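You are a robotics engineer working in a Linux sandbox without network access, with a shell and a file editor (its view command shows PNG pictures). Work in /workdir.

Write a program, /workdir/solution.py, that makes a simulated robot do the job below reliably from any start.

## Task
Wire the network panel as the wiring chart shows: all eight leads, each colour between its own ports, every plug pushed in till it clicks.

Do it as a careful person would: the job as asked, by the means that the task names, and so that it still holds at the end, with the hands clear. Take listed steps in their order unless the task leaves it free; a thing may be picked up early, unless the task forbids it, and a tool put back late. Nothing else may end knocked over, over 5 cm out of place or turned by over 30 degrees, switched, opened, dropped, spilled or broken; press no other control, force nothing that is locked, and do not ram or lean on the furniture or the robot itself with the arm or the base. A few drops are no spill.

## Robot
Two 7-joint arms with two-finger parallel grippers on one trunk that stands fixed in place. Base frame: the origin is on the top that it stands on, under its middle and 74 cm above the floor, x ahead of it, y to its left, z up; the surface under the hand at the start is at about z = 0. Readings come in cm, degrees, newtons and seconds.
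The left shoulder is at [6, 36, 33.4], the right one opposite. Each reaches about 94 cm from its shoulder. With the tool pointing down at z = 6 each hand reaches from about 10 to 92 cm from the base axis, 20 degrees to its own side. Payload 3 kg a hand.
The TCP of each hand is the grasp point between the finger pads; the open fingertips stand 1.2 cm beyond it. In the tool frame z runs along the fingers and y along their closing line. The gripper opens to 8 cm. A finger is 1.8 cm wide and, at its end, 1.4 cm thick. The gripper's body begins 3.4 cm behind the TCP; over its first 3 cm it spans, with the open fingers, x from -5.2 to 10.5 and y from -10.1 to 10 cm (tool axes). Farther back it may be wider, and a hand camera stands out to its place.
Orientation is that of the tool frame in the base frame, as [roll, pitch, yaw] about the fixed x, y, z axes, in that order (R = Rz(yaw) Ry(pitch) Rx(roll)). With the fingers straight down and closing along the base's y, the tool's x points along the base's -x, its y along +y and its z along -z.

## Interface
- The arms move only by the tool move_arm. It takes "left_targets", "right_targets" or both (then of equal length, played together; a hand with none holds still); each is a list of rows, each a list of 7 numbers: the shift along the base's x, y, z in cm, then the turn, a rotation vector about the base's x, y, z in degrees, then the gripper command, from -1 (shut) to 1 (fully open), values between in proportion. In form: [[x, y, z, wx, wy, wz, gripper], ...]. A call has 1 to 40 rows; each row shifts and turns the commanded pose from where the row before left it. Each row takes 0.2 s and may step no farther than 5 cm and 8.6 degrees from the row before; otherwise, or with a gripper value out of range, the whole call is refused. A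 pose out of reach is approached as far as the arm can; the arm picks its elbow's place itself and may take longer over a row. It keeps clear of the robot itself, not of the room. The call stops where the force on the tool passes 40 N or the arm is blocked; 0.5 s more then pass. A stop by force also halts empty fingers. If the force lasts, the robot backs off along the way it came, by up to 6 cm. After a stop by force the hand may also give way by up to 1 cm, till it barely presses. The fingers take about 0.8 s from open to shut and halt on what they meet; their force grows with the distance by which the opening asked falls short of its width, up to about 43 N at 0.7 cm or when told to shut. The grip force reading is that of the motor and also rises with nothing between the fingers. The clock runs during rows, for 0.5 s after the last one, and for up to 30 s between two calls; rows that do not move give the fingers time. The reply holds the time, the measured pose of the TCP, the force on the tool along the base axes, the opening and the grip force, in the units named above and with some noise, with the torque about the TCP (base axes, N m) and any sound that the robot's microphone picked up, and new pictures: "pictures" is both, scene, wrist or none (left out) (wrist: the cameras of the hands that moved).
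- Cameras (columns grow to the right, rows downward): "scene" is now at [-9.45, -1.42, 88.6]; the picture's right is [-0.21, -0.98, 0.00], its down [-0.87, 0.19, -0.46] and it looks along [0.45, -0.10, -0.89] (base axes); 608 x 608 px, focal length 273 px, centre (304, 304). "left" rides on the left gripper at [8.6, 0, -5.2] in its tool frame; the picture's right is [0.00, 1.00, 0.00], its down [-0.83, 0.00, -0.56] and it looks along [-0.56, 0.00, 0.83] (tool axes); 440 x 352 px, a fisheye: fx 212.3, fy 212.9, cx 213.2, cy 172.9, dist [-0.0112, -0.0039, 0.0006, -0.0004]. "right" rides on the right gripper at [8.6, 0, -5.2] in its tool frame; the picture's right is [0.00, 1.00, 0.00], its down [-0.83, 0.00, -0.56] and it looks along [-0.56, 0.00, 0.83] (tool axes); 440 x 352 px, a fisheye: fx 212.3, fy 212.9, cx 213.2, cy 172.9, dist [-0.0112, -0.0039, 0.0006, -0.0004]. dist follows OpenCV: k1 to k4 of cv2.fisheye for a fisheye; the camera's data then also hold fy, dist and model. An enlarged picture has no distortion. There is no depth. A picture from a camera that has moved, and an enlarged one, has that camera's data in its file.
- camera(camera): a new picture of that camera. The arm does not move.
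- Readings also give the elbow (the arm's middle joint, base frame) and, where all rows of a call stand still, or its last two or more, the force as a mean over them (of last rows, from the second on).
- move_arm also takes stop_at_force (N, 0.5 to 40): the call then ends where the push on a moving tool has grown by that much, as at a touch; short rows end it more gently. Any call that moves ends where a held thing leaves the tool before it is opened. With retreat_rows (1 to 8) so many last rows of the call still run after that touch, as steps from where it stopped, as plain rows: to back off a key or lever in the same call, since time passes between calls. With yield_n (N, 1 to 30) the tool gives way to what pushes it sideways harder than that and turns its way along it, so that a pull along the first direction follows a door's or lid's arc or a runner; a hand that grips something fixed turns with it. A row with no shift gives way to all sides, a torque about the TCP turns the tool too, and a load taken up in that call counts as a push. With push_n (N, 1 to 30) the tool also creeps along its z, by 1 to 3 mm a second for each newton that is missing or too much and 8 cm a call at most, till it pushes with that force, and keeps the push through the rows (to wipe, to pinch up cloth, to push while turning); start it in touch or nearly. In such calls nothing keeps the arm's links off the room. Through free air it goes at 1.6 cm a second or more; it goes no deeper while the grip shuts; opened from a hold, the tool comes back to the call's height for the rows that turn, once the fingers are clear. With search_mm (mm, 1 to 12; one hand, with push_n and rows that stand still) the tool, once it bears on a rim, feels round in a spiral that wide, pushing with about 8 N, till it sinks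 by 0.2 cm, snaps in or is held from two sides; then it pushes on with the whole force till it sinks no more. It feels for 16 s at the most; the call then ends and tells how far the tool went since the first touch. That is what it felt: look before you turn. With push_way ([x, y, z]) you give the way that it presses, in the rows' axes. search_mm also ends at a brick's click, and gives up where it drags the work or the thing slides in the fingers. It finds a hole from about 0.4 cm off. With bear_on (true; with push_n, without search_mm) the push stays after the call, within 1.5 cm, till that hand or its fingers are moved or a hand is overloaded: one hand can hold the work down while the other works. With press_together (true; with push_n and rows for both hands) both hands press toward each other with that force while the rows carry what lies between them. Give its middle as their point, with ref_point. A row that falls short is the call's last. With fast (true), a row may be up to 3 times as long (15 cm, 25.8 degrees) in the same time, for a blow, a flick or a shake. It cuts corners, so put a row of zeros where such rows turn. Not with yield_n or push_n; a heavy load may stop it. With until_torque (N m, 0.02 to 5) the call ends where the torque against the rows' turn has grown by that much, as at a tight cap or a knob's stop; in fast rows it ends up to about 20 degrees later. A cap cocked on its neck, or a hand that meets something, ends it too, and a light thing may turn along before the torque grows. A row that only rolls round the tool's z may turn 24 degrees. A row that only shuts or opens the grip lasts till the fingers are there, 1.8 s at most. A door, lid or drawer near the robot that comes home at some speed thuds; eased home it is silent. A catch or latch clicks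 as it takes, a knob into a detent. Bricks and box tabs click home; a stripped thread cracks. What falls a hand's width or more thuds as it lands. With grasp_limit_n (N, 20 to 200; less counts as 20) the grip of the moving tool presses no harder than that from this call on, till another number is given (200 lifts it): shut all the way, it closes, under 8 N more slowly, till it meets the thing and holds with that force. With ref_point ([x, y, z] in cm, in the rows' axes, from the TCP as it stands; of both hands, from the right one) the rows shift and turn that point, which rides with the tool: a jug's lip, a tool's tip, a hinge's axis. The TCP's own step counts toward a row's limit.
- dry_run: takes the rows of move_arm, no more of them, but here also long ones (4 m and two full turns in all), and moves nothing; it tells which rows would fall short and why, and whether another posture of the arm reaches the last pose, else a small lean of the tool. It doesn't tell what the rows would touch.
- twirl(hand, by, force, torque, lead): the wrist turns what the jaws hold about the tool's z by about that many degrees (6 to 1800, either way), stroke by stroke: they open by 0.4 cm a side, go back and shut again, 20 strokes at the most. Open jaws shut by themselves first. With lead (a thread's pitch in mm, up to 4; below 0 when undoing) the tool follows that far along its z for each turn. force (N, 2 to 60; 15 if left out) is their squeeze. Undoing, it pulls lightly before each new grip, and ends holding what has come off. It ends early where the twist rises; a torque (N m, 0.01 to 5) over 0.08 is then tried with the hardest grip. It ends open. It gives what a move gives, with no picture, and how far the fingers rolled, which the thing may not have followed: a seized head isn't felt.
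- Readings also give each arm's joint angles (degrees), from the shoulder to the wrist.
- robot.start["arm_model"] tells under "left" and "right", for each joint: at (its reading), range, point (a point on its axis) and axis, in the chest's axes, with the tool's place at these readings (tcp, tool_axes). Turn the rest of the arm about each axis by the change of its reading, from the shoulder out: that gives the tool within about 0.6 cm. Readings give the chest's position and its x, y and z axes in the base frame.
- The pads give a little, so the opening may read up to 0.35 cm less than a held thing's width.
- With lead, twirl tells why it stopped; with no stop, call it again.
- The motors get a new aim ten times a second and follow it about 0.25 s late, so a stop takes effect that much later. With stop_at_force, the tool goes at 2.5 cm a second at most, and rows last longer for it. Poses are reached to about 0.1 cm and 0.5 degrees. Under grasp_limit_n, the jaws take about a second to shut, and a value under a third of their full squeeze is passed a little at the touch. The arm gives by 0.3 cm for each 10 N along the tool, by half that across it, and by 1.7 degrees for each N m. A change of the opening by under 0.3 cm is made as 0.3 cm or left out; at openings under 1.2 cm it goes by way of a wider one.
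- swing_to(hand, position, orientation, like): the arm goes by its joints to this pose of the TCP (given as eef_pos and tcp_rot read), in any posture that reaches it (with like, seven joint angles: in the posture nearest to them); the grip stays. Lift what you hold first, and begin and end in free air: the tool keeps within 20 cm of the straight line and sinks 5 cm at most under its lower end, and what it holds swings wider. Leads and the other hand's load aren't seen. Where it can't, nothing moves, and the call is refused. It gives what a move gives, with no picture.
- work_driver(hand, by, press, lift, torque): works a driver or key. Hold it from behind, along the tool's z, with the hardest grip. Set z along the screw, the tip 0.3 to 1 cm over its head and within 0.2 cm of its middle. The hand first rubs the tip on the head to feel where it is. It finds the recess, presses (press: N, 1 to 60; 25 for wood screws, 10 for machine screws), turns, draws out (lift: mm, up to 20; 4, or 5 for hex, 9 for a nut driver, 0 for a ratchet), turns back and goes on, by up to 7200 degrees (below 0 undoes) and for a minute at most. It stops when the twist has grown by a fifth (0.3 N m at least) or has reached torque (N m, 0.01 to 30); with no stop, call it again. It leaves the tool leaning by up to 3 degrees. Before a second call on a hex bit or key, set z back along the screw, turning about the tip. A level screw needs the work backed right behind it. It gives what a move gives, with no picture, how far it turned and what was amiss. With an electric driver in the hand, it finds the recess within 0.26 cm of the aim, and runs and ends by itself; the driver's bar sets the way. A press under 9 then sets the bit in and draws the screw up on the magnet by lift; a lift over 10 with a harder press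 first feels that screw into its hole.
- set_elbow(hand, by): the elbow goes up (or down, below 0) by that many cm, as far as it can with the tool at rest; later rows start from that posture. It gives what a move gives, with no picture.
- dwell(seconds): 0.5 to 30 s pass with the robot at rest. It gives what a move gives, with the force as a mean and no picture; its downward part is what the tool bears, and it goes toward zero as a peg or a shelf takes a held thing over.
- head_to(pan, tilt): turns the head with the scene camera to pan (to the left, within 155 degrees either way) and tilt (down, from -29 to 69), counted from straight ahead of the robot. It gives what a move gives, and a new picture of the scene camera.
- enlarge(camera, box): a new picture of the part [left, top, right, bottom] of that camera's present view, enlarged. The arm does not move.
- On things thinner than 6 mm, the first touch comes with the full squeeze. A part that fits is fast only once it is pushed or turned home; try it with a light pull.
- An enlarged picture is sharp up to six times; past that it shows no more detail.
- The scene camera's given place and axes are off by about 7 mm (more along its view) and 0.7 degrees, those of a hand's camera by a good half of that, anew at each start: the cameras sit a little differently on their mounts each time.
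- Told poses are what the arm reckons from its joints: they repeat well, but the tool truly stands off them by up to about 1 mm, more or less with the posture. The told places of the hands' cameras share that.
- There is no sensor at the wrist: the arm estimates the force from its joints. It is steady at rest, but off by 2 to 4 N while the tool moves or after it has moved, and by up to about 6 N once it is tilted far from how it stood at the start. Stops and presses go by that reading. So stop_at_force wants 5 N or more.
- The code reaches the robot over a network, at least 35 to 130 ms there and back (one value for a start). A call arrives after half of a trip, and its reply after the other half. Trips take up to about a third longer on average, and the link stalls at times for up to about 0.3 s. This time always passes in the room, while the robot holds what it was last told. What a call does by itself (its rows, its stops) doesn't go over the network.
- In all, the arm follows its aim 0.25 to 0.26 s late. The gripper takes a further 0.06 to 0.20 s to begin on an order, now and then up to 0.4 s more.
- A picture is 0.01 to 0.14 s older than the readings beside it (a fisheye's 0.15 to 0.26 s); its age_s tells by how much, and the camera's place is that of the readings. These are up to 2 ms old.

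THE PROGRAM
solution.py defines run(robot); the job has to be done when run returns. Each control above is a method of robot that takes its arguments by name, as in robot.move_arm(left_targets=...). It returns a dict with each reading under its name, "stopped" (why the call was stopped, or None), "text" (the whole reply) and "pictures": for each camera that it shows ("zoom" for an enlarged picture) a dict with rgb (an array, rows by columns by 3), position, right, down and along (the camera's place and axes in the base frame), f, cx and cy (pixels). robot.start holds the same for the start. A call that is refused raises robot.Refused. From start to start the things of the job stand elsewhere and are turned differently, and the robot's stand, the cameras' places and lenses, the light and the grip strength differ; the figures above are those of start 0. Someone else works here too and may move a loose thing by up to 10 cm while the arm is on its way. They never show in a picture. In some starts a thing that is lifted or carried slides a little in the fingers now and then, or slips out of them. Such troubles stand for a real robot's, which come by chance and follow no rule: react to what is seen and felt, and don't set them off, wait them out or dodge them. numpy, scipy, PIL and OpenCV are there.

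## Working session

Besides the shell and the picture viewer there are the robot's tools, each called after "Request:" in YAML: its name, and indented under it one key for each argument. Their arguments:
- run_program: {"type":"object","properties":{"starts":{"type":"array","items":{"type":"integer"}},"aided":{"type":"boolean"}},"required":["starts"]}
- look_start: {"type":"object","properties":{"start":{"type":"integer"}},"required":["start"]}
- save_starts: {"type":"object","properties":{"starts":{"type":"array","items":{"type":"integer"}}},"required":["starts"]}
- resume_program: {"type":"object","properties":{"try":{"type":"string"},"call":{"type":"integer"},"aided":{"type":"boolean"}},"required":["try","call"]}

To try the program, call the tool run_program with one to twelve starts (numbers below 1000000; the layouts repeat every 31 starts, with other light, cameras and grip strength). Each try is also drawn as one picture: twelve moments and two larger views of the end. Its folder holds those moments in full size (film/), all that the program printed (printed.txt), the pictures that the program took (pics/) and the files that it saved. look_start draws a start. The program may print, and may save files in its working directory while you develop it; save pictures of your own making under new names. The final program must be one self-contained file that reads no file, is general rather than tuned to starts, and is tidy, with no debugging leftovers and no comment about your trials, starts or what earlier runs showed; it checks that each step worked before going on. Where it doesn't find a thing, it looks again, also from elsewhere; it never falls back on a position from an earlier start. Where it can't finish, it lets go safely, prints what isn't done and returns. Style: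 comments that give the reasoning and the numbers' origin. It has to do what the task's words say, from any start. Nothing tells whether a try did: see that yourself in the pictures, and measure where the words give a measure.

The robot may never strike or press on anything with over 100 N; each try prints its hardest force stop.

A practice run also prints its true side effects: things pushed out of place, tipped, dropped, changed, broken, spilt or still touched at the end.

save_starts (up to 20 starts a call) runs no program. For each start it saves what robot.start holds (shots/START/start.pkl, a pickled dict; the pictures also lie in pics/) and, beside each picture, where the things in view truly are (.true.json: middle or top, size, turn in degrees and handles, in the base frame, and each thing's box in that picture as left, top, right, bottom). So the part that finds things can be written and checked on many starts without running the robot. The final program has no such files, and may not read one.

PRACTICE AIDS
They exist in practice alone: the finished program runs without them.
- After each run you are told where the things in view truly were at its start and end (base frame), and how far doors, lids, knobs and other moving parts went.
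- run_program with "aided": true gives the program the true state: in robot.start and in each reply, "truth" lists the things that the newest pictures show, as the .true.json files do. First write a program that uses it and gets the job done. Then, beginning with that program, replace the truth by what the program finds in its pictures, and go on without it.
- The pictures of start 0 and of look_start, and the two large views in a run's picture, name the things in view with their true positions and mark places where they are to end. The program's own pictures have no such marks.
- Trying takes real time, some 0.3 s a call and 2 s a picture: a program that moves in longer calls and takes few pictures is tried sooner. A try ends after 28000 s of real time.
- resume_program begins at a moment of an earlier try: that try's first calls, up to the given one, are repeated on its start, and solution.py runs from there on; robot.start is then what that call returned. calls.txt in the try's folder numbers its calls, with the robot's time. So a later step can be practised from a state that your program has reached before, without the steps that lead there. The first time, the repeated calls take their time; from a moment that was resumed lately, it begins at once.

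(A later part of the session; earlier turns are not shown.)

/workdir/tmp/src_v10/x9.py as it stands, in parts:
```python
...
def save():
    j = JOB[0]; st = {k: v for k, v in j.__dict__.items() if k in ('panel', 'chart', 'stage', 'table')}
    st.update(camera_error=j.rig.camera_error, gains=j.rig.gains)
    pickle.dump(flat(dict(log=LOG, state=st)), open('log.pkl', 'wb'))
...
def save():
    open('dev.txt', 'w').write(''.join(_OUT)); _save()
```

Request:
run_program:
  starts: [408,412,416,419,423,430]

```text
start 408: the program ran to its end; ended at 952 s after 560 calls; force stops 0; side effects: none; picture: runs/062_start408/film.png
truly, at the start (base frame, cm): yellow network lead middle [36.3, 29.9, 0.6]; yellow network plug middle [24.1, 32.0, 0.7], turned -99.0 degrees; yellow network plug middle [48.6, 28.1, 0.7], turned -99.0 degrees; white usb lead middle [45.1, 32.4, 0.2]; white usb plug middle [33.1, 30.5, 0.5], turned -81.0 degrees; white usb plug middle [57.2, 34.3, 0.5], turned -81.0 degrees; black power lead middle [32.1, 37.8, 0.7]; black power plug middle [20.5, 33.7, 0.6], turned 107.0 degrees; black power plug middle [42.8, 43.3, 0.6], turned 122.0 degrees; black power lead middle [35.2, 42.3, 0.2]; black power plug middle [23.1, 44.4, 0.6], turned -97.0 degrees; black power plug middle [47.2, 39.6, 0.6], turned -104.0 degrees; blue network lead middle [42.9, -23.7, 0.2]; blue network plug middle [30.5, -24.0, 0.7], turned -89.0 degrees; blue network plug middle [55.2, -23.4, 0.7], turned -89.0 degrees; green network lead middle [32.6, -26.3, 0.2]
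truly, at the end (base frame, cm): yellow network lead middle [36.5, 11.9, 9.0]; yellow network plug middle [33.1, 4.8, 4.5], turned 95.0 degrees; yellow network plug middle [42.7, 19.1, 4.5], turned -83.0 degrees; white usb lead middle [29.6, 12.7, 10.2]; white usb plug middle [32.7, 8.2, 4.7], turned 95.0 degrees; white usb plug middle [31.8, 16.1, 4.7], turned -84.0 degrees; black power lead middle [37.8, 3.9, 10.9]; black power plug middle [33.5, 1.4, 4.7], turned -48.0 degrees; black power plug middle [44.4, 4.4, 4.7], turned 63.0 degrees; black power lead middle [42.3, -4.8, 9.5]; black power plug middle [45.9, -9.9, 4.7], turned 51.0 degrees; black power plug middle [45.1, -2.7, 4.7], turned -127.0 degrees; blue network lead middle [38.7, -7.7, 7.3]; blue network plug middle [33.8, -1.9, 4.5], turned 97.0 degrees; blue network plug middle [46.4, -13.7, 4.5], turned -83.0 degrees; green network lead middle [31.8, -10.6, 10.2]
all eight leads are plugged in

start 412: the program ran to its end; ended at 925 s after 550 calls; force stops 0; side effects: none; picture: runs/062_start412/film.png
truly, at the start (base frame, cm): yellow network lead middle [42.4, 26.8, 0.2]; yellow network plug middle [30.0, 25.8, 0.7], turned -86.0 degrees; yellow network plug middle [54.7, 27.8, 0.7], turned -86.0 degrees; white usb lead middle [42.4, 35.1, 0.2]; white usb plug middle [31.0, 30.7, 0.5], turned -69.0 degrees; white usb plug middle [53.8, 39.4, 0.5], turned -69.0 degrees; black power lead middle [28.5, 39.8, 0.2]; black power plug middle [40.3, 37.1, 0.6], turned -103.0 degrees; black power lead middle [38.8, 43.5, 0.2]; black power plug middle [26.6, 43.7, 0.6], turned -91.0 degrees; black power plug middle [51.0, 43.2, 0.6], turned -91.0 degrees; blue network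 lead middle [29.2, -25.2, 0.2]; blue network plug middle [16.8, -25.8, 0.7], turned -87.0 degrees; blue network plug middle [41.6, -24.6, 0.7], turned -87.0 degrees; green network lead middle [39.3, -26.7, 0.2]; green network plug middle [27.1, -28.7, 0.7], turned -81.0 degrees
truly, at the end (base frame, cm): yellow network lead middle [35.0, 12.3, 9.0]; yellow network plug middle [31.6, 5.2, 4.5], turned 95.0 degrees; yellow network plug middle [41.6, 19.1, 4.5], turned -85.0 degrees; white usb lead middle [28.8, 13.0, 10.7]; white usb plug middle [31.3, 8.5, 4.7], turned 94.0 degrees; white usb plug middle [30.6, 16.5, 4.7], turned -84.0 degrees; black power lead middle [36.3, -4.6, 9.5]; black power plug middle [33.1, -11.1, 4.7], turned 127.0 degrees; black power plug middle [43.2, 0.9, 4.8], turned -131.0 degrees; black power lead middle [35.9, 4.9, 9.1]; black power plug middle [31.9, 1.8, 4.7], turned 113.0 degrees; black power plug middle [42.9, 4.5, 4.7], turned -128.0 degrees; blue network lead middle [36.9, -8.1, 9.0]; blue network plug middle [32.2, -1.7, 4.6], turned 95.0 degrees; blue network plug middle [44.5, -13.7, 4.5], turned -85.0 degrees; green network lead middle [30.3, -10.7, 10.3]
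all eight leads are plugged in

start 416: the program ran to its end; ended at 1414 s after 832 calls; force stops 0; side effects: none; picture: runs/062_start416/film.png
truly, at the start (base frame, cm): yellow network lead middle [33.2, 10.6, 0.2]; yellow network plug middle [20.8, 11.0, 0.7], turned -92.0 degrees; yellow network plug middle [45.6, 10.2, 0.7], turned -92.0 degrees; white usb lead middle [33.0, 16.1, 0.2]; white usb plug middle [20.8, 16.1, 0.5], turned -90.0 degrees; white usb plug middle [45.2, 16.1, 0.5], turned -90.0 degrees; black power lead middle [32.9, 25.5, 0.2]; black power plug middle [21.8, 30.7, 0.6], turned -115.0 degrees; black power plug middle [43.9, 20.1, 0.6], turned -116.0 degrees; black power lead middle [42.3, 18.2, 0.2]; black power plug middle [30.9, 23.0, 0.6], turned -106.0 degrees; black power plug middle [53.9, 14.6, 0.6], turned -112.0 degrees; blue network lead middle [34.5, -37.7, 0.2]; blue network plug middle [46.9, -37.1, 0.7], turned -87.0 degrees; green network lead middle [36.7, -44.8, 0.3]; green network plug middle [24.7, -44.3, 0.7], turned -100.0 degrees
truly, at the end (base frame, cm): yellow network lead middle [23.9, -2.7, 8.8]; yellow network plug middle [30.5, 4.2, 4.5], turned 96.0 degrees; yellow network plug middle [20.5, -9.8, 4.5], turned -86.0 degrees; white usb lead middle [16.6, -2.2, 9.4]; white usb plug middle [20.2, -6.5, 4.7], turned 95.0 degrees; white usb plug middle [19.4, 1.7, 4.8], turned -85.0 degrees; black power lead middle [29.5, -1.5, 10.9]; black power plug middle [31.5, -6.8, 4.9], turned 72.0 degrees; black power plug middle [30.8, 0.5, 4.7], turned -122.0 degrees; black power lead middle [25.0, -20.8, 5.9]; black power plug middle [23.3, -23.9, 4.6], turned -88.0 degrees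; black power plug middle [32.1, -13.9, 4.8], turned -147.0 degrees; blue network lead middle [26.8, -22.2, 6.8]; blue network plug middle [33.4, -28.7, 4.5], turned 96.0 degrees; blue network plug middle [21.1, -16.6, 4.6], turned -85.0 degrees; green network lead middle [22.0, -27.2, 6.1]
yellow lead: the plug could only be gripped askew
black lead: it does not lie where it seemed to
black lead: the plug sits badly in the fingers
black lead: the plug sits badly in the fingers
black lead: the plug sits badly in the fingers
black lead: the plug sits badly in the fingers
black lead: a hand fell short of its aim
all eight leads are plugged in

start 419: the program ran to its end; ended at 938 s after 548 calls; force stops 0; side effects: none; picture: runs/062_start419/film.png
truly, at the start (base frame, cm): yellow network lead middle [29.8, 11.8, 0.2]; yellow network plug middle [17.4, 10.4, 0.7], turned -84.0 degrees; yellow network plug middle [42.0, 13.2, 0.7], turned -84.0 degrees; white usb lead middle [41.0, 17.0, 0.2]; white usb plug middle [28.8, 17.7, 0.5], turned -93.0 degrees; white usb plug middle [53.1, 16.3, 0.5], turned -93.0 degrees; black power lead middle [37.4, 25.1, 0.3]; black power plug middle [25.8, 29.2, 0.6], turned -110.0 degrees; black power plug middle [48.8, 20.9, 0.6], turned -110.0 degrees; black power lead middle [29.1, 29.1, 0.2]; black power plug middle [17.3, 25.7, 0.6], turned -74.0 degrees; black power plug middle [40.8, 32.3, 0.6], turned -74.0 degrees; blue network lead middle [31.4, -36.6, 0.3]; blue network plug middle [19.0, -36.1, 0.7], turned -93.0 degrees; blue network plug middle [43.8, -37.2, 0.7], turned -93.0 degrees; green network lead middle [28.4, -42.4, 0.2]
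truly, at the end (base frame, cm): yellow network lead middle [35.7, -3.4, 9.0]; yellow network plug middle [32.5, -10.7, 4.5], turned 97.0 degrees; yellow network plug middle [42.0, 3.6, 4.5], turned -82.0 degrees; white usb lead middle [29.5, -2.9, 10.8]; white usb plug middle [32.1, -7.4, 4.7], turned 96.0 degrees; white usb plug middle [31.1, 0.6, 4.7], turned -82.0 degrees; black power lead middle [36.5, -10.7, 7.7]; black power plug middle [33.0, -14.1, 4.7], turned 132.0 degrees; black power plug middle [43.9, -10.9, 4.7], turned -118.0 degrees; black power lead middle [38.0, -20.9, 7.8]; black power plug middle [34.6, -26.9, 4.8], turned 131.0 degrees; black power plug middle [44.3, -14.4, 4.7], turned -64.0 degrees; blue network lead middle [38.3, -23.4, 7.4]; blue network plug middle [33.4, -17.6, 4.6], turned 98.0 degrees; blue network plug middle [46.2, -29.2, 4.6], turned -82.0 degrees; green network lead middle [32.4, -26.5, 10.7]
all eight leads are plugged in

start 423: the program ran to its end; ended at 970 s after 546 calls; force stops 0; side effects: none; picture: runs/062_start423/film.png
truly, at the start (base frame, cm): yellow network lead middle [39.3, 24.2, 0.2]; yellow network plug middle [27.0, 23.9, 0.7], turned -87.0 degrees; yellow network plug middle [51.7, 25.0, 0.7], turned -87.0 degrees; white usb lead middle [31.4, 27.1, 0.2]; white usb plug middle [19.2, 26.8, 0.5], turned -88.0 degrees; white usb plug middle [43.5, 27.4, 0.5], turned -88.0 degrees; black power lead middle [39.2, 32.1, 0.2]; black power plug middle [27.0, 32.3, 0.6], turned -91.0 degrees; black power plug middle [51.4, 31.9, 0.6], turned -91.0 degrees; black power lead middle [45.7, 37.7, 0.2]; black power plug middle [33.6, 39.7, 0.6], turned -100.0 degrees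; black power plug middle [57.7, 35.6, 0.6], turned -100.0 degrees; blue network lead middle [34.4, -28.0, 0.2]; blue network plug middle [22.1, -28.9, 0.7], turned -86.0 degrees; blue network plug middle [46.8, -27.2, 0.7], turned -86.0 degrees; green network lead middle [34.1, -33.0, 0.2]
truly, at the end (base frame, cm): yellow network lead middle [27.5, 7.5, 9.0]; yellow network plug middle [33.8, 14.6, 4.5], turned 98.0 degrees; yellow network plug middle [24.4, 0.2, 4.5], turned -83.0 degrees; white usb lead middle [21.4, 7.9, 10.8]; white usb plug middle [24.0, 3.4, 4.7], turned 97.0 degrees; white usb plug middle [22.9, 11.5, 4.7], turned -82.0 degrees; black power lead middle [29.6, -9.3, 9.5]; black power plug middle [26.6, -16.0, 4.7], turned 130.0 degrees; black power plug middle [36.2, -3.6, 4.7], turned -142.0 degrees; black power lead middle [28.7, 0.0, 9.1]; black power plug middle [24.9, -3.3, 4.7], turned 129.0 degrees; black power plug middle [35.7, 0.0, 4.7], turned -121.0 degrees; blue network lead middle [30.3, -12.9, 8.9]; blue network plug middle [25.4, -6.7, 4.6], turned 98.0 degrees; blue network plug middle [38.2, -18.1, 4.5], turned -82.0 degrees; green network lead middle [24.6, -15.6, 10.8]
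all eight leads are plugged in

start 430: the program ran to its end; ended at 980 s after 584 calls; force stops 0; side effects: none; picture: runs/062_start430/film.png
truly, at the start (base frame, cm): yellow network lead middle [27.9, 23.5, 0.2]; yellow network plug middle [15.9, 26.8, 0.7], turned -105.0 degrees; yellow network plug middle [39.8, 20.2, 0.7], turned -105.0 degrees; white usb lead middle [39.0, 28.7, 0.2]; white usb plug middle [27.0, 28.1, 0.5], turned -83.0 degrees; white usb plug middle [51.2, 31.1, 0.5], turned -83.0 degrees; black power lead middle [45.9, 32.8, 0.2]; black power plug middle [33.8, 30.2, 0.6], turned -79.0 degrees; black power plug middle [57.8, 35.3, 0.6], turned -78.0 degrees; black power lead middle [31.4, 32.7, 0.2]; black power plug middle [19.3, 30.8, 0.6], turned -82.0 degrees; black power plug middle [43.5, 34.4, 0.6], turned -82.0 degrees; blue network lead middle [29.1, -26.1, 0.3]; blue network plug middle [17.1, -22.8, 0.7], turned -105.0 degrees; blue network plug middle [41.0, -29.4, 0.7], turned -106.0 degrees; green network lead middle [47.2, -30.0, 0.2]
truly, at the end (base frame, cm): yellow network lead middle [38.9, 5.5, 7.2]; yellow network plug middle [34.4, -0.6, 4.5], turned 87.0 degrees; yellow network plug middle [45.9, 12.2, 4.5], turned -92.0 degrees; white usb lead middle [32.8, 7.7, 10.5]; white usb plug middle [34.5, 2.8, 4.7], turned 88.0 degrees; white usb plug middle [34.7, 10.8, 4.7], turned -92.0 degrees; black power lead middle [38.8, -2.6, 8.6]; black power plug middle [34.3, -4.0, 4.7], turned 121.0 degrees; black power plug middle [45.6, -2.5, 4.7], turned -71.0 degrees; black power lead middle [38.4, -11.6, 8.0]; black power plug middle [33.9, -16.9, 4.7], turned 121.0 degrees; black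 power plug middle [45.5, -6.1, 4.7], turned -71.0 degrees; blue network lead middle [37.9, -14.0, 7.3]; blue network plug middle [34.2, -7.4, 4.5], turned 89.0 degrees; blue network plug middle [45.0, -20.8, 4.5], turned -91.0 degrees; green network lead middle [31.5, -16.0, 9.5]
all eight leads are plugged in
```

```bash
cd /workdir; cmp solution.py tmp/final_v10.py && echo final; timeout 40 python - <<'E'
import glob
from PIL import Image, ImageDraw
runs=sorted(glob.glob('runs/062_start*'))
W=620
sheet=Image.new('RGB',(3*W,2*W))
for k,r in enumerate(runs):
    f=sorted(glob.glob(r+'/pics/*_zoom.png'),key=lambda s:int(s.split('/')[-1].split('_')[0]))[-2]
    im=Image.open(f).convert('RGB').resize((W,W),Image.LANCZOS); ImageDraw.Draw(im).text((5,5),r,fill='yellow')
    sheet.paste(im,(k%3*W,k//3*W))
sheet.save('tmp/end062.png')
E
```

```text
final
```

View /workdir/tmp/end062.png

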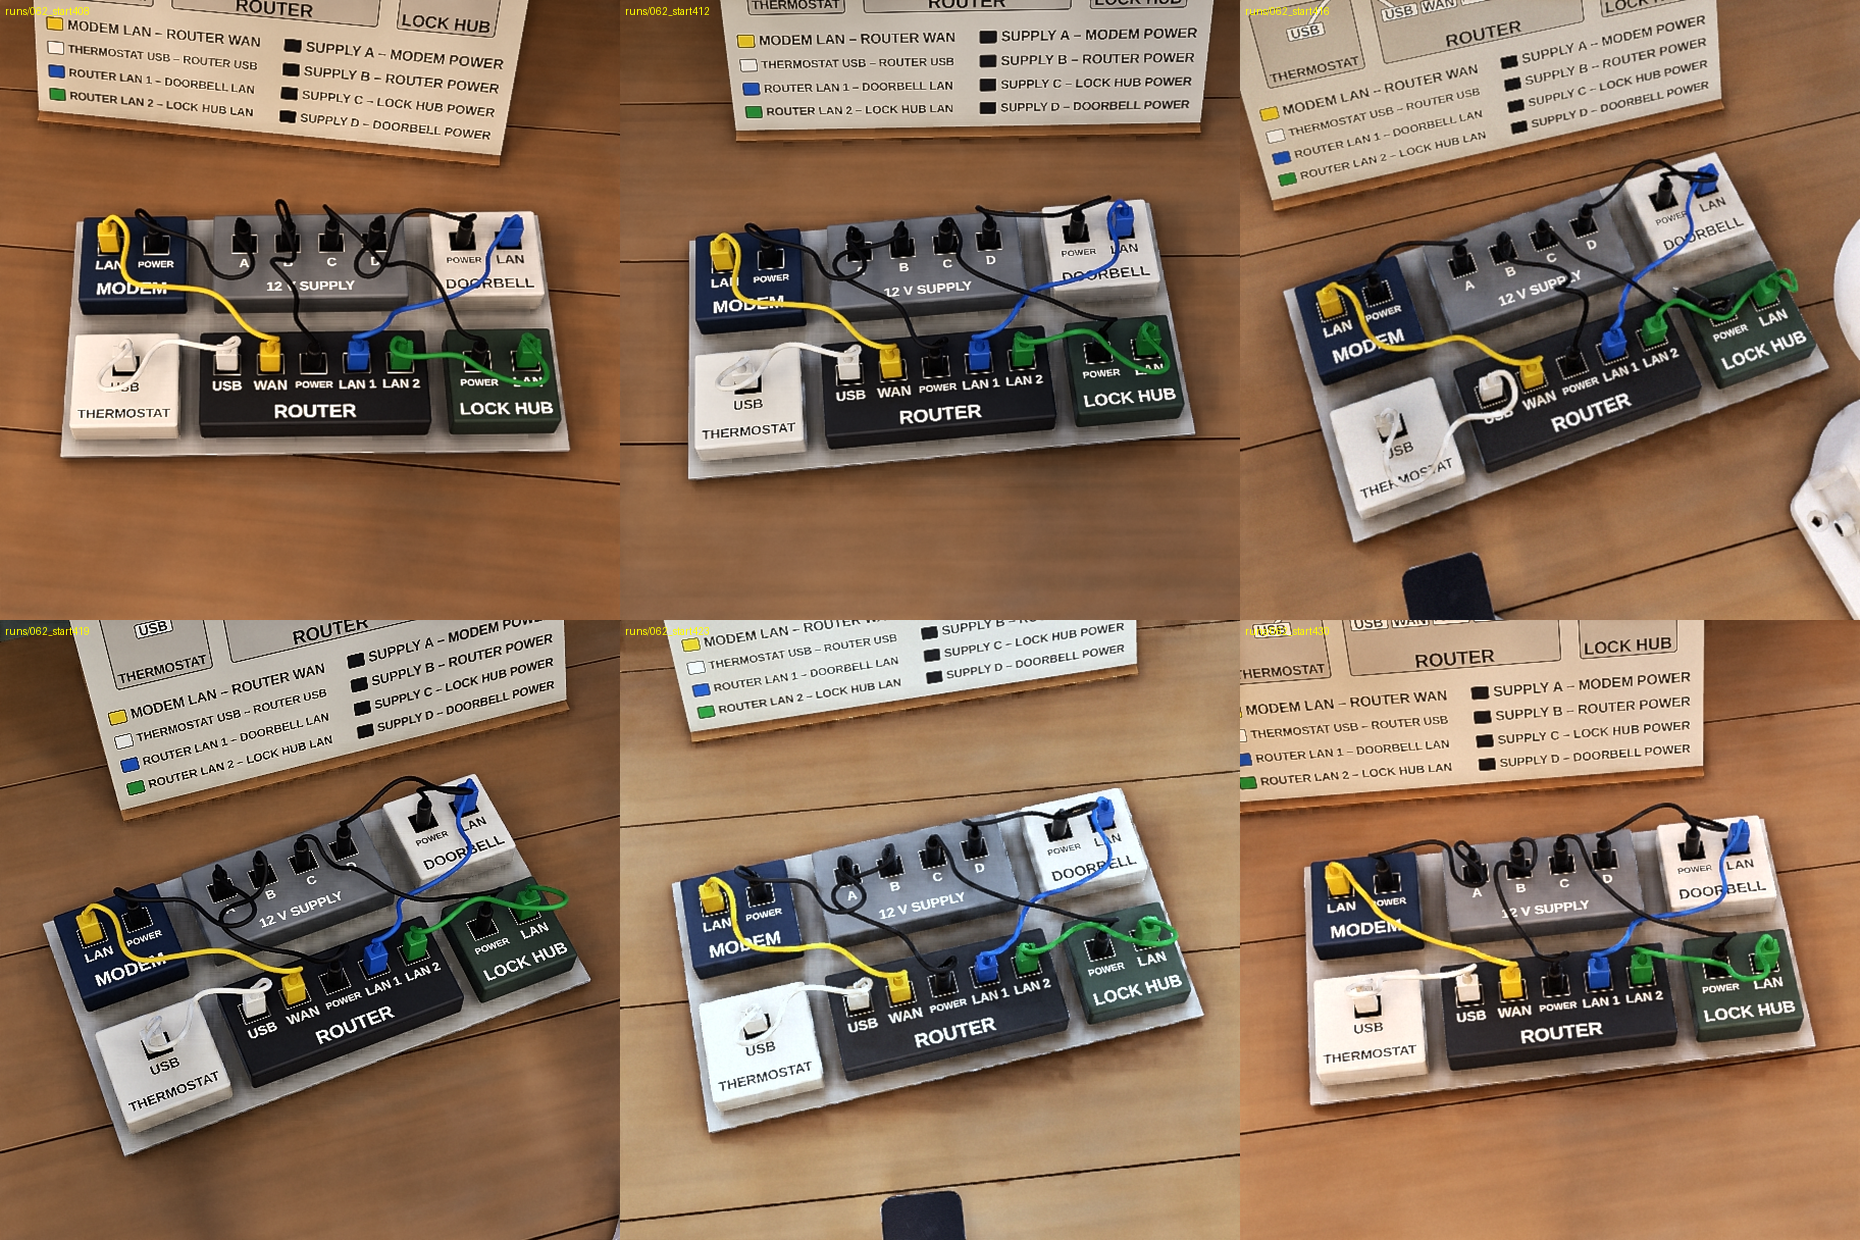

